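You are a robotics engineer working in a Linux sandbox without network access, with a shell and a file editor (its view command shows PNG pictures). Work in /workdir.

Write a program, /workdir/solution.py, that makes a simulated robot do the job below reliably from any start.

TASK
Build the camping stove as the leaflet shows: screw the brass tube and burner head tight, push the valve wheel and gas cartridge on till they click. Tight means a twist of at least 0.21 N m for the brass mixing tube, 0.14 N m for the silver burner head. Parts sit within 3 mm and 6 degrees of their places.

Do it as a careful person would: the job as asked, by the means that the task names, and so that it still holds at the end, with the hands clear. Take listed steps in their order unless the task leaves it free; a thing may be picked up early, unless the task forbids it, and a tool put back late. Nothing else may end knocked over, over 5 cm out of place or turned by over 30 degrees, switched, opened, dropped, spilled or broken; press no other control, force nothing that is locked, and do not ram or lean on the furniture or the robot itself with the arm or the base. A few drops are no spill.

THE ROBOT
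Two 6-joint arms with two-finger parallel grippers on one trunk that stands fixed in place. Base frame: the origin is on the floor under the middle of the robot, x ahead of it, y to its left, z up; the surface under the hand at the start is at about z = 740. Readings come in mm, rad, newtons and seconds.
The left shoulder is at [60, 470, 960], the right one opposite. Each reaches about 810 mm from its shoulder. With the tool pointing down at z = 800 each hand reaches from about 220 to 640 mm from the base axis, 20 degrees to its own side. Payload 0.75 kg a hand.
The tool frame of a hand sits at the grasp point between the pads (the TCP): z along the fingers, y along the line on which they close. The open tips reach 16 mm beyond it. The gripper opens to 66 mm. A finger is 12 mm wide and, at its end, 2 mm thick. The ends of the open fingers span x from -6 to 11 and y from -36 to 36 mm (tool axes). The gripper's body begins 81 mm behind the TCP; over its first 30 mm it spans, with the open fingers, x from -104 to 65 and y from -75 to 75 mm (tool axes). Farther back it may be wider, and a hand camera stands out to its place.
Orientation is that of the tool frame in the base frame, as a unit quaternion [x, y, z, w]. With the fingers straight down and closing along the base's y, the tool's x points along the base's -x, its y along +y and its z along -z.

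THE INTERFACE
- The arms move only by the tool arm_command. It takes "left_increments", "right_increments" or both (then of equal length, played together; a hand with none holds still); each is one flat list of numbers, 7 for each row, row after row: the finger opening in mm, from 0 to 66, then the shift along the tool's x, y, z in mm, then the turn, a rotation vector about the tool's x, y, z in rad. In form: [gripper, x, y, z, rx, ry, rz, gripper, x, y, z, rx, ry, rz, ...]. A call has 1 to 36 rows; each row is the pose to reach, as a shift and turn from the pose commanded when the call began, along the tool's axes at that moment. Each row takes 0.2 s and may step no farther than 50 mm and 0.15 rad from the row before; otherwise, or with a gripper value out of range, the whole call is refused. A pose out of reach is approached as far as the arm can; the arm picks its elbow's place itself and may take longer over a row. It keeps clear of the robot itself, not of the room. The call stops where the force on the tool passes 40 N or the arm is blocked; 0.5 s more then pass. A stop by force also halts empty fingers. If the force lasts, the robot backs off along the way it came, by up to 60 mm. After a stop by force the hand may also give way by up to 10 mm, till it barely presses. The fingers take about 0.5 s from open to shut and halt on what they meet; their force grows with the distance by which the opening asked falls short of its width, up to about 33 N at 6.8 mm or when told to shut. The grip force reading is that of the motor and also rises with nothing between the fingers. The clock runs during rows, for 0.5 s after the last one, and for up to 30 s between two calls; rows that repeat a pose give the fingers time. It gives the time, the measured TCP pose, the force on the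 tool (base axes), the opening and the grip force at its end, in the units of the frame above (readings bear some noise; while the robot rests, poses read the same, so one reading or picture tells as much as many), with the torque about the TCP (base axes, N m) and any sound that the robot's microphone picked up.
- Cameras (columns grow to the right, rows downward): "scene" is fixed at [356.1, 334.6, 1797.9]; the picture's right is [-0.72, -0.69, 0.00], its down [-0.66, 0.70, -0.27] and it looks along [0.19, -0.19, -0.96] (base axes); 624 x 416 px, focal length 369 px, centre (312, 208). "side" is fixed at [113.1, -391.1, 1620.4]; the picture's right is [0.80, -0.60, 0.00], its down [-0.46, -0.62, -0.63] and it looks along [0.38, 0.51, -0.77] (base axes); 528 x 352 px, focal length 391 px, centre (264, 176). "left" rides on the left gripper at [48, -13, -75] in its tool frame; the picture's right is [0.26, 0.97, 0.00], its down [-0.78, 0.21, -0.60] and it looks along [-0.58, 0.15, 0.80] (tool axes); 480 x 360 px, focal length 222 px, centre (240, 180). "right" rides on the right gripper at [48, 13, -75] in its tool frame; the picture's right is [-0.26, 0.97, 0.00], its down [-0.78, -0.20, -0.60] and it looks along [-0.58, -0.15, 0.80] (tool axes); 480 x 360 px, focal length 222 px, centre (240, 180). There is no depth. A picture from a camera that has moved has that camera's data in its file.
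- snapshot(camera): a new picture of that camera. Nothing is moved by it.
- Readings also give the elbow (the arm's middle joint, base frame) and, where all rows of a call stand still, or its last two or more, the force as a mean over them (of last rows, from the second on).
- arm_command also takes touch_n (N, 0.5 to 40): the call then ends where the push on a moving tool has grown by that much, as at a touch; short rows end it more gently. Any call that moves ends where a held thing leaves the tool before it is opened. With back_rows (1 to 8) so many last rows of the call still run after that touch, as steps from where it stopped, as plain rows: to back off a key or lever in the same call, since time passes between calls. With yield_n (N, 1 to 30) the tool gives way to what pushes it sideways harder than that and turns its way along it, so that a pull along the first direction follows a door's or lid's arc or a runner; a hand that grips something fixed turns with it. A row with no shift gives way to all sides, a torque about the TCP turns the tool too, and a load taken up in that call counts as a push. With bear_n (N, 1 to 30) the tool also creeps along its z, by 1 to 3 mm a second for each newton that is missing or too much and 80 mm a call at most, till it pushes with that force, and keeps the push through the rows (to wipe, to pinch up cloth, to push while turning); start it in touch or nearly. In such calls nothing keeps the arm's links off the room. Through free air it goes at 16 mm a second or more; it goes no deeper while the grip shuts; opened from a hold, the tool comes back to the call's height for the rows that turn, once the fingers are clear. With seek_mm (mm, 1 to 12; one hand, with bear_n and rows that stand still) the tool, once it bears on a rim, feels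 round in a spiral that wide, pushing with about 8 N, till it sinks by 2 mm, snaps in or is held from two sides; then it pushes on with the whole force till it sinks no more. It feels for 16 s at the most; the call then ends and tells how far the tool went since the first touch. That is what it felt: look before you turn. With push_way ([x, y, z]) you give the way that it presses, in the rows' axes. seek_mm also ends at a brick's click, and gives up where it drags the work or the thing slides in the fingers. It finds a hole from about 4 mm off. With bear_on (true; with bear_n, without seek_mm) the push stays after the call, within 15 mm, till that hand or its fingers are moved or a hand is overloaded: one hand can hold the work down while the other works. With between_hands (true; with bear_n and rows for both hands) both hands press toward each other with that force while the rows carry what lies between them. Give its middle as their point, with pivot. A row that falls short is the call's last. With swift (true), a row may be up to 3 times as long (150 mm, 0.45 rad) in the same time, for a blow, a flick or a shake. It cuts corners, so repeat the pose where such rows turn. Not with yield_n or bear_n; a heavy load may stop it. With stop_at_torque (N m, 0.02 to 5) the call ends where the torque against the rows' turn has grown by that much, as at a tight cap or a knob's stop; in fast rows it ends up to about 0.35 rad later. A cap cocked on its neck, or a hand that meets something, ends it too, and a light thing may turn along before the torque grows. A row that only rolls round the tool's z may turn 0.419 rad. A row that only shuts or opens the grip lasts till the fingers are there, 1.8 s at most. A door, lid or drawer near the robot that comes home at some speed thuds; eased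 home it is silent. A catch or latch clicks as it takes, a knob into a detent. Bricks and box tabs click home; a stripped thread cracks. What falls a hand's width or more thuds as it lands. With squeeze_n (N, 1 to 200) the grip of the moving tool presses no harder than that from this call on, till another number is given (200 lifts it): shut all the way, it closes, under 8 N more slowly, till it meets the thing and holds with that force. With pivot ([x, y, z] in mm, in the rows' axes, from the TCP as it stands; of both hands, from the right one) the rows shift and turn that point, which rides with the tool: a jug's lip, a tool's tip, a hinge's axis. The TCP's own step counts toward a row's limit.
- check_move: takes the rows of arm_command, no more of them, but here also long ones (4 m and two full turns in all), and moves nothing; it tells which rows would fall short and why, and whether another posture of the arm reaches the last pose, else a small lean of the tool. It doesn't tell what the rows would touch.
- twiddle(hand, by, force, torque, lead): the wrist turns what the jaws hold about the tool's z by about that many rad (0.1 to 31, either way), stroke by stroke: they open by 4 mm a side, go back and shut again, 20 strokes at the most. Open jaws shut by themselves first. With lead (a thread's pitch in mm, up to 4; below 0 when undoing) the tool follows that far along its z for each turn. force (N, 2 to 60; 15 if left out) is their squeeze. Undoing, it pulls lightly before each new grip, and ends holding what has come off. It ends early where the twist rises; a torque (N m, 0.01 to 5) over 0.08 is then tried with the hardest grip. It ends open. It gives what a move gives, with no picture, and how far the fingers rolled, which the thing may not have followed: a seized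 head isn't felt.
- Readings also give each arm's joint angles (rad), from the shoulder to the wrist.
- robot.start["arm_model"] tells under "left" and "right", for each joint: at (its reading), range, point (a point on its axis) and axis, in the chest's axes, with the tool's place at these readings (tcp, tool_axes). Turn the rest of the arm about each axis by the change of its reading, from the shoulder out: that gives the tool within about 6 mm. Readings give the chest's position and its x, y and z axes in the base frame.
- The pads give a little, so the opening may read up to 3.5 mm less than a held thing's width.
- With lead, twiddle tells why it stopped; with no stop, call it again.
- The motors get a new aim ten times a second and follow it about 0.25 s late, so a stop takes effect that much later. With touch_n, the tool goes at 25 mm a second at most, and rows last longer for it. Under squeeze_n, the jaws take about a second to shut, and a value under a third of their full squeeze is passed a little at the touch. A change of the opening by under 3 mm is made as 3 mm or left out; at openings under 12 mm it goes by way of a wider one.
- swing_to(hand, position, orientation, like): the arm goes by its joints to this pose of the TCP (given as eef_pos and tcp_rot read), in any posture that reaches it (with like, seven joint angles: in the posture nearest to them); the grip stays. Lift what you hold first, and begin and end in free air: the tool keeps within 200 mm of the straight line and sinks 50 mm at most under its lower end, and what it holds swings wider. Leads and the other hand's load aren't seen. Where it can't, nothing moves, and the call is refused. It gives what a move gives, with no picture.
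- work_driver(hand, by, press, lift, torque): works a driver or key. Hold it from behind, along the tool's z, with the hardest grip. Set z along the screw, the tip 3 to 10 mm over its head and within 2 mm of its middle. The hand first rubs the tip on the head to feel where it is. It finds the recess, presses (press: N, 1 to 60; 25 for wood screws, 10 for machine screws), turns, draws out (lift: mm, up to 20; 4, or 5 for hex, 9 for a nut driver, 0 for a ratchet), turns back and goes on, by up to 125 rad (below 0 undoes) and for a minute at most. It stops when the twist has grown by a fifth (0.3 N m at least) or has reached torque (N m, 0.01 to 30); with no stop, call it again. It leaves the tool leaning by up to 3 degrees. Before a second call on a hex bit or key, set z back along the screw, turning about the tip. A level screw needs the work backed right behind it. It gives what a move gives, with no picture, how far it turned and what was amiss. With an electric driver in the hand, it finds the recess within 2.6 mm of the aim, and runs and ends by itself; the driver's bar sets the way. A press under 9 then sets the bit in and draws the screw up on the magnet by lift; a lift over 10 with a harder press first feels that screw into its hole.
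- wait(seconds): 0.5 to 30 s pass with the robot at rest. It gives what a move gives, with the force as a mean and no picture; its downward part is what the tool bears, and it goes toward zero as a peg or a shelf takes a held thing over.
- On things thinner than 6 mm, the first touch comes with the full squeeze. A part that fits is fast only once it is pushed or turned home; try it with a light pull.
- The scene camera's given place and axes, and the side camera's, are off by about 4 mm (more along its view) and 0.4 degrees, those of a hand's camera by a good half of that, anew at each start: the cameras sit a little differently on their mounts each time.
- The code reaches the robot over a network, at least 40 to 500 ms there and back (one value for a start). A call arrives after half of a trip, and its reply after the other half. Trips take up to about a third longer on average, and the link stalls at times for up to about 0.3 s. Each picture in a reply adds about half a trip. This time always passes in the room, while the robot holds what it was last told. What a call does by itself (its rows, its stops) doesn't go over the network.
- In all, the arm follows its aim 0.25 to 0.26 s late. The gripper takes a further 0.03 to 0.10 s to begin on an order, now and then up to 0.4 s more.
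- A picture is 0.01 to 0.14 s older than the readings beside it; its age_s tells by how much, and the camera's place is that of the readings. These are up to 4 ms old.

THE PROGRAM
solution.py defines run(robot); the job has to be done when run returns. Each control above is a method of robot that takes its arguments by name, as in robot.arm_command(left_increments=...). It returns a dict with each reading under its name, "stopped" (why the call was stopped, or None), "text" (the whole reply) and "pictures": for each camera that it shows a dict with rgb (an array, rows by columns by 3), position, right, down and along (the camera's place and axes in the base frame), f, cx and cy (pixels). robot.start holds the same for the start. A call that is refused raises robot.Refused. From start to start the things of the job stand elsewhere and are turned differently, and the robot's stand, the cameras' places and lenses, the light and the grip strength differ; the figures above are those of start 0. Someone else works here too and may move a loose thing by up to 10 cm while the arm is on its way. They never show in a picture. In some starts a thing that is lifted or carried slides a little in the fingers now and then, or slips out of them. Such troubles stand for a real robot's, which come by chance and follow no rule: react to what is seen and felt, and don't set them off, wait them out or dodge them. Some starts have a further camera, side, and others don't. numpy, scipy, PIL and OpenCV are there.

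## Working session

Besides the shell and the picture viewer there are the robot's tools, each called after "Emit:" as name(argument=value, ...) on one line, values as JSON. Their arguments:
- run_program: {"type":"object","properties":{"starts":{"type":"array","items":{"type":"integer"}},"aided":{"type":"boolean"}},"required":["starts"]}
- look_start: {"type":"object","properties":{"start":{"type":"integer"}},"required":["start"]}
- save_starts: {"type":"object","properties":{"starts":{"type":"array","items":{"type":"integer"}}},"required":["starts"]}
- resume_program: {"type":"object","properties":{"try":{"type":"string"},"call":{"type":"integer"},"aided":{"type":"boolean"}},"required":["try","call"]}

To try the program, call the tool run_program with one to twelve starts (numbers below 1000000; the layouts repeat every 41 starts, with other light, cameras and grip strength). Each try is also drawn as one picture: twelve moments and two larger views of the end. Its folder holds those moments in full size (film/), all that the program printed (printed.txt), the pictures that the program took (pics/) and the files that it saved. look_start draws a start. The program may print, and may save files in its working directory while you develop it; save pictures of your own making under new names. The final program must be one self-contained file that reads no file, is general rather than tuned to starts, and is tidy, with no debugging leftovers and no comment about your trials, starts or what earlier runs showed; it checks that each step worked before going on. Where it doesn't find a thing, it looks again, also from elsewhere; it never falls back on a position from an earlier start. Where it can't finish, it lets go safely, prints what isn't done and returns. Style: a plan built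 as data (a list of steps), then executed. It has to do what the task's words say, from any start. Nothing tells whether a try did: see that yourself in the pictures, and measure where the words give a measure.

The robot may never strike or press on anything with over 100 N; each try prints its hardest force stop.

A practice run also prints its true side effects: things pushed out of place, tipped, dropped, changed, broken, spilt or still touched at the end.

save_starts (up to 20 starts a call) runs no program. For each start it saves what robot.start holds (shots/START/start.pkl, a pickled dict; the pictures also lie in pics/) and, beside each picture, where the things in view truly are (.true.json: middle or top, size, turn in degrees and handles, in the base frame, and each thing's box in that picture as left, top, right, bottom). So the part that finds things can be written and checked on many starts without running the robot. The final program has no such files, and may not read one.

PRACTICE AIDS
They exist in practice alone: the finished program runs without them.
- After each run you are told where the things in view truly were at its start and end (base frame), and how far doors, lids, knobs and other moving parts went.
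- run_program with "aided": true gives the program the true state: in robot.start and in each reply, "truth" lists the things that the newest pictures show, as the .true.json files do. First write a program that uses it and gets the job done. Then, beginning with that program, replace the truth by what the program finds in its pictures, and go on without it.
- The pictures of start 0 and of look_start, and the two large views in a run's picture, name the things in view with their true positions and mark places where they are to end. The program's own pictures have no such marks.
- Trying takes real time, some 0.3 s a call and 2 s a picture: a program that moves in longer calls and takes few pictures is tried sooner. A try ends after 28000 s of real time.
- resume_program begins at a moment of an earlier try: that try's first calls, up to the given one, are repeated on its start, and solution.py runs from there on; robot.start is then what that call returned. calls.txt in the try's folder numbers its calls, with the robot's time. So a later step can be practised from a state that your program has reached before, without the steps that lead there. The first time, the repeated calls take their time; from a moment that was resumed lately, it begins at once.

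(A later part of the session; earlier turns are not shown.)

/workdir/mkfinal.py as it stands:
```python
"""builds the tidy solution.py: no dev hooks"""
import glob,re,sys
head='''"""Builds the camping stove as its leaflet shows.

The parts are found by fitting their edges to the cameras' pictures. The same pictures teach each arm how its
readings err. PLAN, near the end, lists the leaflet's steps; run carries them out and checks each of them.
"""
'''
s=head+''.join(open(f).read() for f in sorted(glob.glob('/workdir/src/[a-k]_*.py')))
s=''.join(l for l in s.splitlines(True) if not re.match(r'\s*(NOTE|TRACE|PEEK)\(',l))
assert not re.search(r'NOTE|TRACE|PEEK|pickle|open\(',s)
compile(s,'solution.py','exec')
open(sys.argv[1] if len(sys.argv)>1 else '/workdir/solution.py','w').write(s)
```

Emit:
run_program(starts=[752,756,765,767,768,769,771,775,793,797,786,813], aided=false)

```text
start 752: the program ran to its end; ended at 2443 s after 966 calls; force stops 0; side effects: none; picture: runs/055_start752/film.png
truly, at the start (base frame, mm): black slotted dish middle [394.0, -321.0, 763.0], turned -115.0 degrees; steel pot arm middle [423.0, 389.0, 789.0], turned 0.0 degrees; steel pot arm middle [423.0, 339.0, 789.0], turned 0.0 degrees; steel pot arm middle [423.0, 289.0, 789.0], turned 0.0 degrees; gold wind petal middle [558.0, 424.0, 784.0], turned 0.0 degrees; gold wind petal middle [558.0, 384.0, 784.0], turned 0.0 degrees; gold wind petal middle [558.0, 344.0, 784.0], turned 0.0 degrees; gold wind petal middle [558.0, 304.0, 784.0], turned 0.0 degrees; gold wind petal middle [558.0, 264.0, 784.0], turned 0.0 degrees; gold wind petal middle [558.0, 224.0, 784.0], turned 0.0 degrees; brass mixing tube middle [373.0, -32.0, 772.0], turned 50.0 degrees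; silver burner head middle [354.0, -189.0, 762.0], turned -11.0 degrees; black valve wheel middle [487.0, -130.0, 763.0], turned 103.0 degrees; blue gas cartridge middle [623.0, -133.0, 787.0], turned -180.0 degrees; orange stove body middle [508.0, 67.0, 786.0], turned -90.0 degrees; stove board middle [508.0, 40.0, 753.0], turned -90.0 degrees
truly, at the end (base frame, mm): black slotted dish middle [464.0, 88.0, 801.0], turned 35.0 degrees; steel pot arm middle [423.0, 60.0, 831.0], turned -145.0 degrees; steel pot arm middle [460.0, 137.0, 831.0], turned 95.0 degrees; steel pot arm middle [509.0, 67.0, 831.0], turned -25.0 degrees; gold wind petal middle [490.0, 143.0, 825.0], turned -25.0 degrees; gold wind petal middle [524.0, 93.0, 825.0], turned -85.0 degrees; gold wind petal middle [429.0, 138.0, 825.0], turned -145.0 degrees; gold wind petal middle [403.0, 83.0, 825.0], turned -85.0 degrees; gold wind petal middle [438.0, 33.0, 825.0], turned -25.0 degrees; gold wind petal middle [499.0, 38.0, 825.0], turned -145.0 degrees; brass mixing tube middle [464.0, 88.0, 823.0], turned 42.0 degrees; silver burner head middle [464.0, 88.0, 838.0], turned 138.0 degrees; black valve wheel middle [472.0, -5.0, 816.0], turned 138.0 degrees; blue gas cartridge middle [483.0, -117.0, 788.0], turned 109.0 degrees; green hiking shorts middle [579.0, -642.0, 773.0], its own corners (two of the hem, then the upper outer ends) [[532.0, -632.0, 741.0], [537.0, -749.0, 741.0], [646.0, -764.0, 745.0], [672.0, -615.0, 743.0]], the middle of its top edge [601.0, -719.0, 741.0], 19% lying open
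Trying again: the pot arm 1 doesn't go into its seat.
The stove is built.

start 756: the program ran to its end; ended at 1993 s after 874 calls; force stops 0; side effects: none; picture: runs/055_start756/film.png
truly, at the start (base frame, mm): black slotted dish middle [378.0, -362.0, 763.0], turned 93.0 degrees; steel pot arm middle [323.0, 389.0, 789.0], turned 0.0 degrees; steel pot arm middle [323.0, 339.0, 789.0], turned 0.0 degrees; steel pot arm middle [323.0, 289.0, 789.0], turned 0.0 degrees; gold wind petal middle [458.0, 424.0, 784.0], turned 0.0 degrees; gold wind petal middle [458.0, 384.0, 784.0], turned 0.0 degrees; gold wind petal middle [458.0, 344.0, 784.0], turned 0.0 degrees; gold wind petal middle [458.0, 304.0, 784.0], turned 0.0 degrees; gold wind petal middle [458.0, 264.0, 784.0], turned 0.0 degrees; gold wind petal middle [458.0, 224.0, 784.0], turned 0.0 degrees; brass mixing tube middle [274.0, 95.0, 772.0], turned -3.0 degrees; silver burner head middle [388.0, -101.0, 762.0], turned 123.0 degrees; black valve wheel middle [311.0, 33.0, 763.0], turned -142.0 degrees; blue gas cartridge middle [523.0, -133.0, 787.0], turned -180.0 degrees; orange stove body middle [408.0, 67.0, 786.0], turned -90.0 degrees; stove board middle [408.0, 40.0, 753.0], turned -90.0 degrees
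truly, at the end (base frame, mm): black slotted dish middle [408.0, 100.0, 801.0], turned -90.0 degrees; steel pot arm middle [366.0, 73.0, 831.0], turned -150.0 degrees; steel pot arm middle [408.0, 149.0, 831.0], turned 90.0 degrees; steel pot arm middle [451.0, 75.0, 831.0], turned -30.0 degrees; gold wind petal middle [438.0, 152.0, 825.0], turned -30.0 degrees; gold wind petal middle [469.0, 100.0, 825.0], turned -90.0 degrees; gold wind petal middle [378.0, 152.0, 825.0], turned 30.0 degrees; gold wind petal middle [347.0, 99.0, 825.0], turned -90.0 degrees; gold wind petal middle [378.0, 47.0, 825.0], turned -30.0 degrees; gold wind petal middle [439.0, 47.0, 825.0], turned -150.0 degrees; brass mixing tube middle [408.0, 100.0, 823.0], turned -10.0 degrees; silver burner head middle [408.0, 100.0, 838.0], turned -170.0 degrees; black valve wheel middle [408.0, 6.0, 816.0], turned -143.0 degrees; blue gas cartridge middle [409.0, -105.0, 788.0], turned 165.0 degrees; green hiking shorts middle [479.0, -642.0, 773.0], its own corners (two of the hem, then the upper outer ends) [[432.0, -632.0, 741.0], [437.0, -749.0, 741.0], [546.0, -764.0, 745.0], [572.0, -615.0, 743.0]], the middle of its top edge [501.0, -719.0, 741.0], 19% lying open
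Trying again: the stove had stuck aslant in its nest.
The stove is built.

start 765: the program ran to its end; ended at 2816 s after 1039 calls; force stops 0; side effects: none; picture: runs/055_start765/film.png
truly, at the start (base frame, mm): black slotted dish middle [487.0, -473.0, 763.0], turned -65.0 degrees; steel pot arm middle [374.0, 289.0, 789.0], turned 0.0 degrees; steel pot arm middle [374.0, 239.0, 789.0], turned 0.0 degrees; steel pot arm middle [374.0, 189.0, 789.0], turned 0.0 degrees; gold wind petal middle [508.0, 324.0, 784.0], turned 0.0 degrees; gold wind petal middle [508.0, 284.0, 784.0], turned 0.0 degrees; gold wind petal middle [508.0, 244.0, 784.0], turned 0.0 degrees; gold wind petal middle [508.0, 204.0, 784.0], turned 0.0 degrees; gold wind petal middle [508.0, 164.0, 784.0], turned 0.0 degrees; gold wind petal middle [508.0, 124.0, 784.0], turned 0.0 degrees; brass mixing tube middle [324.0, -265.0, 772.0], turned -24.0 degrees; silver burner head middle [306.0, -91.0, 762.0], turned -122.0 degrees; black valve wheel middle [430.0, -206.0, 763.0], turned 124.0 degrees; blue gas cartridge middle [573.0, -233.0, 787.0], turned -180.0 degrees; orange stove body middle [458.0, -34.0, 786.0], turned -90.0 degrees; stove board middle [458.0, -60.0, 753.0], turned -90.0 degrees
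truly, at the end (base frame, mm): black slotted dish middle [459.0, -1.0, 801.0], turned -90.0 degrees; steel pot arm middle [416.0, -25.0, 831.0], turned -150.0 degrees; steel pot arm middle [459.0, 49.0, 831.0], turned 90.0 degrees; steel pot arm middle [501.0, -26.0, 831.0], turned -30.0 degrees; gold wind petal middle [490.0, 52.0, 825.0], turned -30.0 degrees; gold wind petal middle [520.0, -1.0, 825.0], turned -90.0 degrees; gold wind petal middle [429.0, 52.0, 825.0], turned 30.0 degrees; gold wind petal middle [398.0, -1.0, 825.0], turned -90.0 degrees; gold wind petal middle [428.0, -54.0, 825.0], turned -30.0 degrees; gold wind petal middle [489.0, -54.0, 825.0], turned -150.0 degrees; brass mixing tube middle [459.0, 0.0, 823.0], turned -124.0 degrees; silver burner head middle [459.0, 0.0, 838.0], turned 166.0 degrees; black valve wheel middle [458.0, -94.0, 816.0], turned 154.0 degrees; blue gas cartridge middle [459.0, -206.0, 788.0], turned -179.0 degrees; green hiking shorts middle [529.0, -743.0, 773.0], its own corners (two of the hem, then the upper outer ends) [[481.0, -733.0, 741.0], [487.0, -850.0, 741.0], [596.0, -864.0, 745.0], [622.0, -715.0, 743.0]], the middle of its top edge [550.0, -819.0, 741.0], 19% lying open
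The stove is built.

start 767: the program ran to its end; ended at 2144 s after 798 calls; force stops 0; side effects: none; picture: runs/055_start767/film.png
truly, at the start (base frame, mm): black slotted dish middle [416.0, -229.0, 763.0], turned 58.0 degrees; steel pot arm middle [374.0, 489.0, 789.0], turned 0.0 degrees; steel pot arm middle [374.0, 439.0, 789.0], turned 0.0 degrees; steel pot arm middle [374.0, 389.0, 789.0], turned 0.0 degrees; gold wind petal middle [508.0, 524.0, 784.0], turned 0.0 degrees; gold wind petal middle [508.0, 484.0, 784.0], turned 0.0 degrees; gold wind petal middle [508.0, 444.0, 784.0], turned 0.0 degrees; gold wind petal middle [508.0, 404.0, 784.0], turned 0.0 degrees; gold wind petal middle [508.0, 364.0, 784.0], turned 0.0 degrees; gold wind petal middle [508.0, 324.0, 784.0], turned 0.0 degrees; brass mixing tube middle [499.0, -41.0, 772.0], turned -32.0 degrees; silver burner head middle [350.0, 42.0, 762.0], turned -69.0 degrees; black valve wheel middle [402.0, -27.0, 763.0], turned -180.0 degrees; blue gas cartridge middle [573.0, -33.0, 787.0], turned -180.0 degrees; orange stove body middle [458.0, 166.0, 786.0], turned -90.0 degrees; stove board middle [458.0, 140.0, 753.0], turned -90.0 degrees
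truly, at the end (base frame, mm): black slotted dish middle [458.0, 200.0, 801.0], turned 150.0 degrees; steel pot arm middle [416.0, 176.0, 831.0], turned -150.0 degrees; steel pot arm middle [459.0, 249.0, 831.0], turned 90.0 degrees; steel pot arm middle [501.0, 175.0, 831.0], turned -32.0 degrees; gold wind petal middle [489.0, 253.0, 825.0], turned -31.0 degrees; gold wind petal middle [519.0, 201.0, 825.0], turned -90.0 degrees; gold wind petal middle [428.0, 253.0, 825.0], turned 30.0 degrees; gold wind petal middle [397.0, 201.0, 825.0], turned -90.0 degrees; gold wind petal middle [428.0, 148.0, 825.0], turned -30.0 degrees; gold wind petal middle [488.0, 147.0, 825.0], turned 29.0 degrees; brass mixing tube middle [459.0, 200.0, 823.0], turned 5.0 degrees; silver burner head middle [459.0, 200.0, 838.0], turned -58.0 degrees; black valve wheel middle [458.0, 106.0, 815.0], turned 164.0 degrees; blue gas cartridge middle [457.0, -6.0, 787.0], turned 124.0 degrees; green hiking shorts middle [529.0, -543.0, 773.0], its own corners (two of the hem, then the upper outer ends) [[481.0, -533.0, 741.0], [487.0, -650.0, 741.0], [596.0, -664.0, 745.0], [622.0, -515.0, 743.0]], the middle of its top edge [550.0, -619.0, 741.0], 19% lying open; orange stove body middle [459.0, 167.0, 787.0], turned -90.0 degrees
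Trying again: the dish isn't where it was.
The stove is built.

start 768: the program ran to its end; ended at 2355 s after 897 calls; force stops 0; side effects: none; picture: runs/055_start768/film.png
truly, at the start (base frame, mm): black slotted dish middle [455.0, -443.0, 763.0], turned 86.0 degrees; steel pot arm middle [374.0, 339.0, 789.0], turned 0.0 degrees; steel pot arm middle [374.0, 289.0, 789.0], turned 0.0 degrees; steel pot arm middle [374.0, 239.0, 789.0], turned 0.0 degrees; gold wind petal middle [508.0, 375.0, 784.0], turned 0.0 degrees; gold wind petal middle [508.0, 335.0, 784.0], turned 0.0 degrees; gold wind petal middle [508.0, 295.0, 784.0], turned 0.0 degrees; gold wind petal middle [508.0, 255.0, 784.0], turned 0.0 degrees; gold wind petal middle [508.0, 215.0, 784.0], turned 0.0 degrees; gold wind petal middle [508.0, 175.0, 784.0], turned 0.0 degrees; brass mixing tube middle [460.0, -140.0, 772.0], turned 5.0 degrees; silver burner head middle [546.0, 27.0, 762.0], turned 1.0 degrees; black valve wheel middle [408.0, -219.0, 763.0], turned 95.0 degrees; blue gas cartridge middle [573.0, -183.0, 787.0], turned -180.0 degrees; orange stove body middle [458.0, 16.0, 786.0], turned -90.0 degrees; stove board middle [458.0, -10.0, 753.0], turned -90.0 degrees
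truly, at the end (base frame, mm): black slotted dish middle [458.0, 50.0, 801.0], turned 30.0 degrees; steel pot arm middle [416.0, 25.0, 831.0], turned -150.0 degrees; steel pot arm middle [459.0, 99.0, 831.0], turned 90.0 degrees; steel pot arm middle [501.0, 25.0, 831.0], turned -30.0 degrees; gold wind petal middle [489.0, 102.0, 825.0], turned -30.0 degrees; gold wind petal middle [519.0, 50.0, 825.0], turned -90.0 degrees; gold wind petal middle [428.0, 102.0, 825.0], turned -150.0 degrees; gold wind petal middle [398.0, 50.0, 825.0], turned -90.0 degrees; gold wind petal middle [428.0, -3.0, 825.0], turned -30.0 degrees; gold wind petal middle [489.0, -3.0, 825.0], turned -150.0 degrees; brass mixing tube middle [458.0, 50.0, 823.0], turned 17.0 degrees; silver burner head middle [458.0, 50.0, 838.0], turned -71.0 degrees; black valve wheel middle [458.0, -44.0, 816.0], turned 113.0 degrees; blue gas cartridge middle [461.0, -156.0, 788.0], turned 161.0 degrees; green hiking shorts middle [529.0, -693.0, 773.0], its own corners (two of the hem, then the upper outer ends) [[481.0, -683.0, 741.0], [487.0, -800.0, 741.0], [596.0, -814.0, 745.0], [622.0, -665.0, 743.0]], the middle of its top edge [550.0, -769.0, 741.0], 19% lying open
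Trying again: the petal 2 doesn't go into its seat.
The stove is built.

start 769: the program ran to its end; ended at 2061 s after 876 calls; force stops 0; side effects: none; picture: runs/055_start769/film.png
truly, at the start (base frame, mm): black slotted dish middle [350.0, -378.0, 763.0], turned 129.0 degrees; steel pot arm middle [374.0, 339.0, 789.0], turned 0.0 degrees; steel pot arm middle [374.0, 289.0, 789.0], turned 0.0 degrees; steel pot arm middle [374.0, 239.0, 789.0], turned 0.0 degrees; gold wind petal middle [508.0, 374.0, 784.0], turned 0.0 degrees; gold wind petal middle [508.0, 334.0, 784.0], turned 0.0 degrees; gold wind petal middle [508.0, 294.0, 784.0], turned 0.0 degrees; gold wind petal middle [508.0, 254.0, 784.0], turned 0.0 degrees; gold wind petal middle [508.0, 214.0, 784.0], turned 0.0 degrees; gold wind petal middle [508.0, 174.0, 784.0], turned 0.0 degrees; brass mixing tube middle [414.0, -217.0, 772.0], turned -89.0 degrees; silver burner head middle [394.0, -139.0, 762.0], turned 51.0 degrees; black valve wheel middle [358.0, -75.0, 763.0], turned 141.0 degrees; blue gas cartridge middle [573.0, -183.0, 787.0], turned -180.0 degrees; orange stove body middle [458.0, 16.0, 786.0], turned -90.0 degrees; stove board middle [458.0, -10.0, 753.0], turned -90.0 degrees
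truly, at the end (base frame, mm): black slotted dish middle [458.0, 50.0, 801.0], turned -90.0 degrees; steel pot arm middle [416.0, 25.0, 831.0], turned -150.0 degrees; steel pot arm middle [458.0, 99.0, 831.0], turned 90.0 degrees; steel pot arm middle [501.0, 25.0, 831.0], turned -31.0 degrees; gold wind petal middle [489.0, 102.0, 825.0], turned -30.0 degrees; gold wind petal middle [519.0, 50.0, 825.0], turned -90.0 degrees; gold wind petal middle [428.0, 102.0, 825.0], turned -150.0 degrees; gold wind petal middle [397.0, 50.0, 825.0], turned -90.0 degrees; gold wind petal middle [428.0, -3.0, 825.0], turned -30.0 degrees; gold wind petal middle [489.0, -3.0, 825.0], turned -150.0 degrees; brass mixing tube middle [458.0, 50.0, 823.0], turned 7.0 degrees; silver burner head middle [458.0, 50.0, 838.0], turned 144.0 degrees; black valve wheel middle [458.0, -44.0, 816.0], turned 139.0 degrees; blue gas cartridge middle [460.0, -156.0, 788.0], turned 3.0 degrees; green hiking shorts middle [529.0, -693.0, 773.0], its own corners (two of the hem, then the upper outer ends) [[481.0, -683.0, 741.0], [487.0, -800.0, 741.0], [596.0, -814.0, 745.0], [622.0, -665.0, 743.0]], the middle of its top edge [550.0, -769.0, 741.0], 19% lying open
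The stove is built.

start 771: the program ran to its end; ended at 1750 s after 583 calls; force stops 0; side effects: none; picture: runs/055_start771/film.png
truly, at the start (base frame, mm): black slotted dish middle [474.0, -327.0, 763.0], turned 80.0 degrees; steel pot arm middle [373.0, 389.0, 789.0], turned 0.0 degrees; steel pot arm middle [373.0, 339.0, 789.0], turned 0.0 degrees; steel pot arm middle [373.0, 289.0, 789.0], turned 0.0 degrees; gold wind petal middle [508.0, 424.0, 784.0], turned 0.0 degrees; gold wind petal middle [508.0, 384.0, 784.0], turned 0.0 degrees; gold wind petal middle [508.0, 344.0, 784.0], turned 0.0 degrees; gold wind petal middle [508.0, 304.0, 784.0], turned 0.0 degrees; gold wind petal middle [508.0, 264.0, 784.0], turned 0.0 degrees; gold wind petal middle [508.0, 224.0, 784.0], turned 0.0 degrees; brass mixing tube middle [354.0, -209.0, 772.0], turned -98.0 degrees; silver burner head middle [302.0, 42.0, 762.0], turned -24.0 degrees; black valve wheel middle [587.0, 3.0, 763.0], turned -39.0 degrees; blue gas cartridge middle [573.0, -133.0, 787.0], turned -180.0 degrees; orange stove body middle [458.0, 67.0, 786.0], turned -90.0 degrees; stove board middle [458.0, 40.0, 753.0], turned -90.0 degrees
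truly, at the end (base frame, mm): black slotted dish middle [458.0, 100.0, 801.0], turned 29.0 degrees; steel pot arm middle [374.0, 387.0, 789.0], turned 0.0 degrees; steel pot arm middle [374.0, 337.0, 789.0], turned 0.0 degrees; steel pot arm middle [374.0, 287.0, 789.0], turned 0.0 degrees; gold wind petal middle [508.0, 422.0, 784.0], turned 0.0 degrees; gold wind petal middle [508.0, 382.0, 784.0], turned 0.0 degrees; gold wind petal middle [508.0, 342.0, 784.0], turned 0.0 degrees; gold wind petal middle [508.0, 302.0, 784.0], turned 0.0 degrees; gold wind petal middle [508.0, 262.0, 784.0], turned 0.0 degrees; gold wind petal middle [508.0, 222.0, 784.0], turned 0.0 degrees; brass mixing tube middle [458.0, 100.0, 823.0], turned -83.0 degrees; silver burner head middle [458.0, 100.0, 838.0], turned -23.0 degrees; black valve wheel middle [587.0, 3.0, 763.0], turned -39.0 degrees; blue gas cartridge middle [573.0, -134.0, 787.0], turned -179.0 degrees; green hiking shorts middle [529.0, -642.0, 773.0], its own corners (two of the hem, then the upper outer ends) [[482.0, -632.0, 741.0], [487.0, -749.0, 741.0], [596.0, -764.0, 745.0], [622.0, -615.0, 743.0]], the middle of its top edge [551.0, -719.0, 741.0], 19% lying open
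Trying again: the head slipped out of the left hand.
Trying again: no hand can bring the wheel to its place.
Trying again: no hand can bring the wheel to its place.
Trying again: no hand can bring the wheel to its place.
Trying again: no hand can bring the wheel to its place.
Trying again: no hand can bring the wheel to its place.
Trying again: no hand can bring the wheel to its place.
Stopping: no hand can bring the wheel to its place.
Not done: wheel, pot arm 1, pot arm 2, pot arm 3, petal 1, petal 2, petal 3, petal 4, petal 5, petal 6, cartridge.

start 775: the program ran to its end; ended at 1958 s after 756 calls; force stops 0; side effects: none; picture: runs/055_start775/film.png
truly, at the start (base frame, mm): black slotted dish middle [437.0, -316.0, 763.0], turned 14.0 degrees; steel pot arm middle [323.0, 439.0, 789.0], turned 0.0 degrees; steel pot arm middle [323.0, 389.0, 789.0], turned 0.0 degrees; steel pot arm middle [323.0, 339.0, 789.0], turned 0.0 degrees; gold wind petal middle [458.0, 474.0, 784.0], turned 0.0 degrees; gold wind petal middle [458.0, 434.0, 784.0], turned 0.0 degrees; gold wind petal middle [458.0, 394.0, 784.0], turned 0.0 degrees; gold wind petal middle [458.0, 354.0, 784.0], turned 0.0 degrees; gold wind petal middle [458.0, 314.0, 784.0], turned 0.0 degrees; gold wind petal middle [458.0, 274.0, 784.0], turned 0.0 degrees; brass mixing tube middle [501.0, 80.0, 772.0], turned -12.0 degrees; silver burner head middle [273.0, 129.0, 762.0], turned -13.0 degrees; black valve wheel middle [392.0, -179.0, 763.0], turned 143.0 degrees; blue gas cartridge middle [523.0, -83.0, 787.0], turned -180.0 degrees; stove board middle [408.0, 90.0, 753.0], turned -90.0 degrees; orange stove body middle [408.0, 117.0, 786.0], turned -90.0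 degrees
truly, at the end (base frame, mm): black slotted dish middle [408.0, 150.0, 801.0], turned 149.0 degrees; steel pot arm middle [365.0, 126.0, 831.0], turned -150.0 degrees; steel pot arm middle [409.0, 199.0, 831.0], turned 90.0 degrees; steel pot arm middle [451.0, 125.0, 831.0], turned -31.0 degrees; gold wind petal middle [439.0, 203.0, 825.0], turned -31.0 degrees; gold wind petal middle [469.0, 150.0, 825.0], turned -91.0 degrees; gold wind petal middle [378.0, 203.0, 825.0], turned 29.0 degrees; gold wind petal middle [347.0, 150.0, 825.0], turned -91.0 degrees; gold wind petal middle [377.0, 98.0, 825.0], turned -31.0 degrees; gold wind petal middle [438.0, 97.0, 825.0], turned 29.0 degrees; brass mixing tube middle [408.0, 150.0, 823.0], turned -8.0 degrees; silver burner head middle [408.0, 150.0, 838.0], turned 0.0 degrees; black valve wheel middle [408.0, 56.0, 816.0], turned -158.0 degrees; blue gas cartridge middle [407.0, -55.0, 788.0], turned 176.0 degrees; green hiking shorts middle [479.0, -592.0, 773.0], its own corners (two of the hem, then the upper outer ends) [[432.0, -582.0, 741.0], [437.0, -699.0, 741.0], [546.0, -714.0, 745.0], [572.0, -565.0, 743.0]], the middle of its top edge [501.0, -669.0, 741.0], 19% lying open
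Trying again: the stove had stuck aslant in its nest.
The stove is built.

start 793: the program ran to its end; ended at 2152 s after 896 calls; force stops 0; side effects: none; picture: runs/055_start793/film.png
truly, at the start (base frame, mm): black slotted dish middle [394.0, -321.0, 763.0], turned -116.0 degrees; steel pot arm middle [424.0, 389.0, 789.0], turned 0.0 degrees; steel pot arm middle [424.0, 339.0, 789.0], turned 0.0 degrees; steel pot arm middle [424.0, 289.0, 789.0], turned 0.0 degrees; gold wind petal middle [558.0, 424.0, 784.0], turned 0.0 degrees; gold wind petal middle [558.0, 384.0, 784.0], turned 0.0 degrees; gold wind petal middle [558.0, 344.0, 784.0], turned 0.0 degrees; gold wind petal middle [558.0, 304.0, 784.0], turned 0.0 degrees; gold wind petal middle [558.0, 264.0, 784.0], turned 0.0 degrees; gold wind petal middle [558.0, 224.0, 784.0], turned 0.0 degrees; brass mixing tube middle [373.0, -32.0, 772.0], turned 50.0 degrees; silver burner head middle [354.0, -189.0, 762.0], turned -11.0 degrees; black valve wheel middle [487.0, -130.0, 763.0], turned 103.0 degrees; blue gas cartridge middle [623.0, -133.0, 787.0], turned -180.0 degrees; orange stove body middle [508.0, 66.0, 786.0], turned -90.0 degrees; stove board middle [508.0, 40.0, 753.0], turned -90.0 degrees
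truly, at the end (base frame, mm): black slotted dish middle [461.0, 87.0, 801.0], turned 35.0 degrees; steel pot arm middle [421.0, 58.0, 831.0], turned -144.0 degrees; steel pot arm middle [456.0, 136.0, 831.0], turned 96.0 degrees; steel pot arm middle [505.0, 65.0, 831.0], turned -24.0 degrees; gold wind petal middle [486.0, 142.0, 825.0], turned -25.0 degrees; gold wind petal middle [522.0, 93.0, 825.0], turned -85.0 degrees; gold wind petal middle [426.0, 136.0, 825.0], turned -145.0 degrees; gold wind petal middle [401.0, 81.0, 825.0], turned -85.0 degrees; gold wind petal middle [436.0, 31.0, 825.0], turned -24.0 degrees; gold wind petal middle [497.0, 37.0, 825.0], turned -145.0 degrees; brass mixing tube middle [461.0, 87.0, 823.0], turned 66.0 degrees; silver burner head middle [461.0, 87.0, 838.0], turned 142.0 degrees; black valve wheel middle [470.0, -6.0, 816.0], turned 138.0 degrees; blue gas cartridge middle [480.0, -117.0, 788.0], turned 8.0 degrees; green hiking shorts middle [579.0, -643.0, 773.0], its own corners (two of the hem, then the upper outer ends) [[531.0, -633.0, 741.0], [537.0, -750.0, 741.0], [646.0, -764.0, 745.0], [672.0, -615.0, 743.0]], the middle of its top edge [600.0, -719.0, 741.0], 19% lying open
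Trying again: the petal 6 doesn't go into its seat.
Trying again: the petal 6 doesn't go into its seat.
The stove is built.

start 797: the program ran to its end; ended at 2069 s after 847 calls; force stops 0; side effects: none; picture: runs/055_start797/film.png
truly, at the start (base frame, mm): black slotted dish middle [378.0, -362.0, 763.0], turned 93.0 degrees; steel pot arm middle [323.0, 389.0, 789.0], turned 0.0 degrees; steel pot arm middle [323.0, 339.0, 789.0], turned 0.0 degrees; steel pot arm middle [323.0, 289.0, 789.0], turned 0.0 degrees; gold wind petal middle [458.0, 424.0, 784.0], turned 0.0 degrees; gold wind petal middle [458.0, 384.0, 784.0], turned 0.0 degrees; gold wind petal middle [458.0, 344.0, 784.0], turned 0.0 degrees; gold wind petal middle [458.0, 304.0, 784.0], turned 0.0 degrees; gold wind petal middle [458.0, 264.0, 784.0], turned 0.0 degrees; gold wind petal middle [458.0, 224.0, 784.0], turned 0.0 degrees; brass mixing tube middle [274.0, 95.0, 772.0], turned -3.0 degrees; silver burner head middle [388.0, -101.0, 762.0], turned 123.0 degrees; black valve wheel middle [311.0, 33.0, 763.0], turned -142.0 degrees; blue gas cartridge middle [523.0, -133.0, 787.0], turned -180.0 degrees; orange stove body middle [408.0, 67.0, 786.0], turned -90.0 degrees; stove board middle [408.0, 40.0, 753.0], turned -90.0 degrees
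truly, at the end (base frame, mm): black slotted dish middle [409.0, 100.0, 801.0], turned -89.0 degrees; steel pot arm middle [367.0, 73.0, 831.0], turned -149.0 degrees; steel pot arm middle [408.0, 150.0, 831.0], turned 91.0 degrees; steel pot arm middle [452.0, 76.0, 831.0], turned -29.0 degrees; gold wind petal middle [439.0, 153.0, 825.0], turned -29.0 degrees; gold wind petal middle [469.0, 101.0, 825.0], turned -89.0 degrees; gold wind petal middle [378.0, 153.0, 825.0], turned 31.0 degrees; gold wind petal middle [348.0, 100.0, 825.0], turned -89.0 degrees; gold wind petal middle [379.0, 47.0, 825.0], turned -29.0 degrees; gold wind petal middle [440.0, 49.0, 825.0], turned -149.0 degrees; brass mixing tube middle [409.0, 100.0, 823.0], turned -10.0 degrees; silver burner head middle [409.0, 100.0, 838.0], turned -162.0 degrees; black valve wheel middle [409.0, 6.0, 816.0], turned -144.0 degrees; blue gas cartridge middle [409.0, -105.0, 788.0], turned 6.0 degrees; green hiking shorts middle [479.0, -642.0, 773.0], its own corners (two of the hem, then the upper outer ends) [[432.0, -632.0, 741.0], [437.0, -749.0, 741.0], [546.0, -764.0, 745.0], [572.0, -615.0, 743.0]], the middle of its top edge [501.0, -719.0, 741.0], 19% lying open
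Trying again: the stove had stuck aslant in its nest.
Trying again: the pot arm 1 doesn't go into its seat.
Trying again: the petal 3 doesn't go into its seat.
The stove is built.

start 786: the program ran to its end; ended at 2562 s after 948 calls; force stops 0; side effects: none; picture: runs/055_start786/film.png
truly, at the start (base frame, mm): black slotted dish middle [485.0, -407.0, 763.0], turned -158.0 degrees; steel pot arm middle [373.0, 339.0, 789.0], turned 0.0 degrees; steel pot arm middle [373.0, 289.0, 789.0], turned 0.0 degrees; steel pot arm middle [373.0, 239.0, 789.0], turned 0.0 degrees; gold wind petal middle [508.0, 374.0, 784.0], turned 0.0 degrees; gold wind petal middle [508.0, 334.0, 784.0], turned 0.0 degrees; gold wind petal middle [508.0, 294.0, 784.0], turned 0.0 degrees; gold wind petal middle [508.0, 254.0, 784.0], turned 0.0 degrees; gold wind petal middle [508.0, 214.0, 784.0], turned 0.0 degrees; gold wind petal middle [508.0, 174.0, 784.0], turned 0.0 degrees; brass mixing tube middle [474.0, -130.0, 772.0], turned -127.0 degrees; silver burner head middle [452.0, -200.0, 762.0], turned -18.0 degrees; black valve wheel middle [324.0, 12.0, 763.0], turned 75.0 degrees; blue gas cartridge middle [573.0, -183.0, 787.0], turned -180.0 degrees; orange stove body middle [458.0, 17.0, 786.0], turned -90.0 degrees; stove board middle [458.0, -10.0, 753.0], turned -90.0 degrees
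truly, at the end (base frame, mm): black slotted dish middle [458.0, 50.0, 801.0], turned 149.0 degrees; steel pot arm middle [415.0, 25.0, 831.0], turned -150.0 degrees; steel pot arm middle [458.0, 102.0, 830.0], turned 89.0 degrees; steel pot arm middle [501.0, 24.0, 831.0], turned -31.0 degrees; gold wind petal middle [489.0, 102.0, 825.0], turned -31.0 degrees; gold wind petal middle [519.0, 49.0, 825.0], turned -91.0 degrees; gold wind petal middle [428.0, 102.0, 825.0], turned -151.0 degrees; gold wind petal middle [397.0, 51.0, 825.0], turned -91.0 degrees; gold wind petal middle [428.0, -3.0, 825.0], turned -31.0 degrees; gold wind petal middle [488.0, -3.0, 825.0], turned -151.0 degrees; brass mixing tube middle [458.0, 50.0, 823.0], turned -112.0 degrees; silver burner head middle [458.0, 50.0, 838.0], turned 47.0 degrees; black valve wheel middle [458.0, -44.0, 816.0], turned 55.0 degrees; blue gas cartridge middle [456.0, -156.0, 788.0], turned 9.0 degrees; green hiking shorts middle [529.0, -692.0, 773.0], its own corners (two of the hem, then the upper outer ends) [[482.0, -682.0, 741.0], [487.0, -799.0, 741.0], [596.0, -814.0, 745.0], [622.0, -665.0, 743.0]], the middle of its top edge [551.0, -769.0, 741.0], 19% lying open
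Trying again: the petal 3 doesn't go into its seat.
Trying again: the petal 6 doesn't go into its seat.
The stove is built.

start 813: the program ran to its end; ended at 1974 s after 857 calls; force stops 0; side effects: none; picture: runs/055_start813/film.png
truly, at the start (base frame, mm): black slotted dish middle [352.0, -280.0, 763.0], turned 132.0 degrees; steel pot arm middle [373.0, 439.0, 789.0], turned 0.0 degrees; steel pot arm middle [373.0, 389.0, 789.0], turned 0.0 degrees; steel pot arm middle [373.0, 339.0, 789.0], turned 0.0 degrees; gold wind petal middle [508.0, 474.0, 784.0], turned 0.0 degrees; gold wind petal middle [508.0, 434.0, 784.0], turned 0.0 degrees; gold wind petal middle [508.0, 394.0, 784.0], turned 0.0 degrees; gold wind petal middle [508.0, 354.0, 784.0], turned 0.0 degrees; gold wind petal middle [508.0, 314.0, 784.0], turned 0.0 degrees; gold wind petal middle [508.0, 274.0, 784.0], turned 0.0 degrees; brass mixing tube middle [482.0, -131.0, 772.0], turned -176.0 degrees; silver burner head middle [350.0, 113.0, 762.0], turned 70.0 degrees; black valve wheel middle [503.0, -2.0, 763.0], turned 116.0 degrees; blue gas cartridge middle [573.0, -83.0, 787.0], turned -180.0 degrees; orange stove body middle [458.0, 117.0, 786.0], turned -90.0 degrees; stove board middle [458.0, 90.0, 753.0], turned -90.0 degrees
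truly, at the end (base frame, mm): black slotted dish middle [458.0, 150.0, 801.0], turned 150.0 degrees; steel pot arm middle [414.0, 127.0, 831.0], turned -150.0 degrees; steel pot arm middle [459.0, 199.0, 831.0], turned 90.0 degrees; steel pot arm middle [500.0, 123.0, 831.0], turned -30.0 degrees; gold wind petal middle [489.0, 202.0, 825.0], turned -30.0 degrees; gold wind petal middle [519.0, 150.0, 825.0], turned -90.0 degrees; gold wind petal middle [428.0, 203.0, 825.0], turned 30.0 degrees; gold wind petal middle [397.0, 150.0, 825.0], turned -90.0 degrees; gold wind petal middle [427.0, 97.0, 825.0], turned -30.0 degrees; gold wind petal middle [488.0, 97.0, 825.0], turned 30.0 degrees; brass mixing tube middle [458.0, 150.0, 823.0], turned -147.0 degrees; silver burner head middle [458.0, 150.0, 838.0], turned 62.0 degrees; black valve wheel middle [457.0, 56.0, 816.0], turned 113.0 degrees; blue gas cartridge middle [456.0, -56.0, 788.0], turned 45.0 degrees; green hiking shorts middle [529.0, -592.0, 773.0], its own corners (two of the hem, then the upper outer ends) [[482.0, -582.0, 741.0], [487.0, -699.0, 741.0], [596.0, -714.0, 745.0], [622.0, -565.0, 743.0]], the middle of its top edge [551.0, -669.0, 741.0], 19% lying open
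The stove is built.
```

```bash
cd /workdir; python mkfinal.py; grep -nE "STEP|TROUBLE|direct|halt|pick |aside|room|spots wheel" runs/055_start771/notes.txt | head -50 | cut -c1-170; grep -n " wheel n" runs/055_start771/notes.txt | head -8; ls runs/055_start771/*.pkl
```

```text
7:[20] spots wheel [130.   -98.     2.11] [128.   -98.     2.07] [  56.   -462.      0.57] [  -2.   -476.      0.43]
27:[215] spots wheel [130.   -96.     2.11] [128.   -98.     2.01] [  58.   -462.      0.58] [  -2.   -476.      0.42]
35:[240] spots wheel [130.   -96.     2.09] [130.   -98.     2.05] [ -42.   -422.      0.61] [  54.   -466.      0.55]
45:[295] spots wheel [130.   -96.     2.13] [130.   -98.     2.08] [ -40.   -430.      0.62] [  58.  -462.     0.6]
49:[318] STEP dish
55:[345] spots wheel [130.   -96.     2.08] [130.   -98.     1.99] [ -40.  -426.     0.6] [  56.   -464.      0.59]
59:[359] relay 0.84 direct 4.7
66:[382] pick right dish gap 52.9 off [-0.01 -0.37  0.59  0.07  0.05  0.02]
71:[400] direct 0.78 stretch 522.55 tilt 10.0 lean 0.0
78:[436] pick left dish gap 52.9 off [-1.72 -0.96  0.61  0.33 -0.4   0.03]
80:[438] direct 0.04 stretch 522.34 tilt 10.4 lean 0.0
100:[467] STEP tube
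105:[478] spots wheel [130.   -96.     2.11] [130.   -98.     2.02] [-220.     -4.      0.38] [-218.     24.      0.33]
108:[491] relay 0.43 direct 3.93
115:[511] pick right tube gap 18.7 off [-0.53 -0.01  0.41 -0.15 -0.13 -0.09]
120:[529] direct 0.34 stretch 512.88 tilt 10.0 lean 0.0
127:[568] pick left tube gap 18.7 off [-1.56 -0.28 -0.89 -0.37 -0.42 -0.16]
129:[570] direct 0.0 stretch 512.83 tilt 10.43 lean 0.0
246:[1004] STEP head
250:[1016] spots wheel [130.   -96.     2.07] [130.   -98.     2.04] [-218.     -4.      0.39] [-218.     20.      0.36]
255:[1042] direct 0.32 stretch 552.22 tilt 0.0 lean 0.0
262:[1068] pick left head gap 40.7 off [ 0.61  0.1   0.1   0.24 -0.13 -0.16]
264:[1070] direct 0.05 stretch 551.25 tilt 0.13 lean 0.0
266:[1073] TROUBLE the head slipped out of the left hand
268:[1073] STEP head
272:[1084] spots wheel [130.   -96.     2.11] [130.   -98.     2.08] [-218.     -6.      0.41] [-218.     24.      0.34]
275:[1116] direct 0.21 stretch 551.79 tilt 0.0 lean 0.0
282:[1143] pick left head gap 41.0 off [-0.02 -0.15  0.29  0.02 -0.04  0.08]
284:[1145] direct 0.06 stretch 551.62 tilt 0.04 lean 0.0
354:[1469] STEP wheel
357:[1478] spots wheel [130.   -96.     2.08] [130.   -98.     2.05] [-220.     -6.      0.38] [-218.     54.      0.34]
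360:[1498] TROUBLE no hand can bring the wheel to its place
362:[1498] STEP wheel
365:[1516] spots wheel [130.   -96.     2.05] [130.   -98.     2.01] [-220.     -6.      0.39] [-218.     20.      0.36]
370:[1537] TROUBLE no hand can bring the wheel to its place
372:[1537] STEP wheel
375:[1555] spots wheel [130.   -96.     2.05] [130.   -98.     1.98] [-220.     -6.      0.38] [-220.     38.      0.36]
380:[1576] TROUBLE no hand can bring the wheel to its place
382:[1576] STEP wheel
385:[1594] spots wheel [130.   -96.     2.07] [130.   -98.     2.03] [-220.     -6.      0.38] [-218.     22.      0.36]
390:[1615] TROUBLE no hand can bring the wheel to its place
392:[1615] STEP wheel
395:[1633] spots wheel [130.   -96.     2.07] [130. -98.   2.] [-220.     -4.      0.37] [-218.     26.      0.37]
400:[1654] TROUBLE no hand can bring the wheel to its place
402:[1654] STEP wheel
405:[1672] spots wheel [130.   -96.     2.06] [130.   -98.     2.03] [-220.     -2.      0.39] [-218.     26.      0.38]
408:[1693] TROUBLE no hand can bring the wheel to its place
410:[1693] STEP wheel
413:[1711] spots wheel [130.   -96.     2.09] [130.   -98.     2.04] [-220.     -6.      0.39] [-220.     42.      0.36]
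416:[1732] TROUBLE no hand can bring the wheel to its place
47:  l wheel n134 sup0.79 z0.7 [ 0.76  0.5  -0.1  -0.    0.02  0.  ] #25
359:  l wheel n133 sup0.82 z0.6 [-0.11  0.32 -0.14 -0.    0.02  0.  ] #83
367:  l wheel n105 sup0.80 z0.5 [-0.    0.01 -0.12  0.01  0.03 -0.  ] #86
368:  l wheel n103 sup0.82 z0.5 [ 0.82 -0.58 -1.2   0.21  0.58  0.  ] #86
369:  l wheel n105 sup0.80 z0.5 [-0.    0.01 -0.12  0.01  0.03 -0.  ] #86
377:  l wheel n105 sup0.82 z0.4 [ 0.08 -0.1  -0.1   0.02  0.03 -0.  ] #89
378:  l wheel n104 sup0.84 z0.4 [ 0.77 -0.55 -1.04  0.44  0.51  0.  ] #89
379:  l wheel n105 sup0.82 z0.4 [ 0.08 -0.1  -0.1   0.02  0.03 -0.  ] #89
runs/055_start771/ck_dish.pkl
runs/055_start771/ck_head+.pkl
runs/055_start771/ck_head.pkl
runs/055_start771/ck_tube.pkl
runs/055_start771/ck_wheel++++++.pkl
runs/055_start771/ck_wheel+++++.pkl
runs/055_start771/ck_wheel++++.pkl
runs/055_start771/ck_wheel+++.pkl
runs/055_start771/ck_wheel++.pkl
runs/055_start771/ck_wheel+.pkl
runs/055_start771/ck_wheel.pkl
runs/055_start771/log.pkl
runs/055_start771/sent.pkl
```

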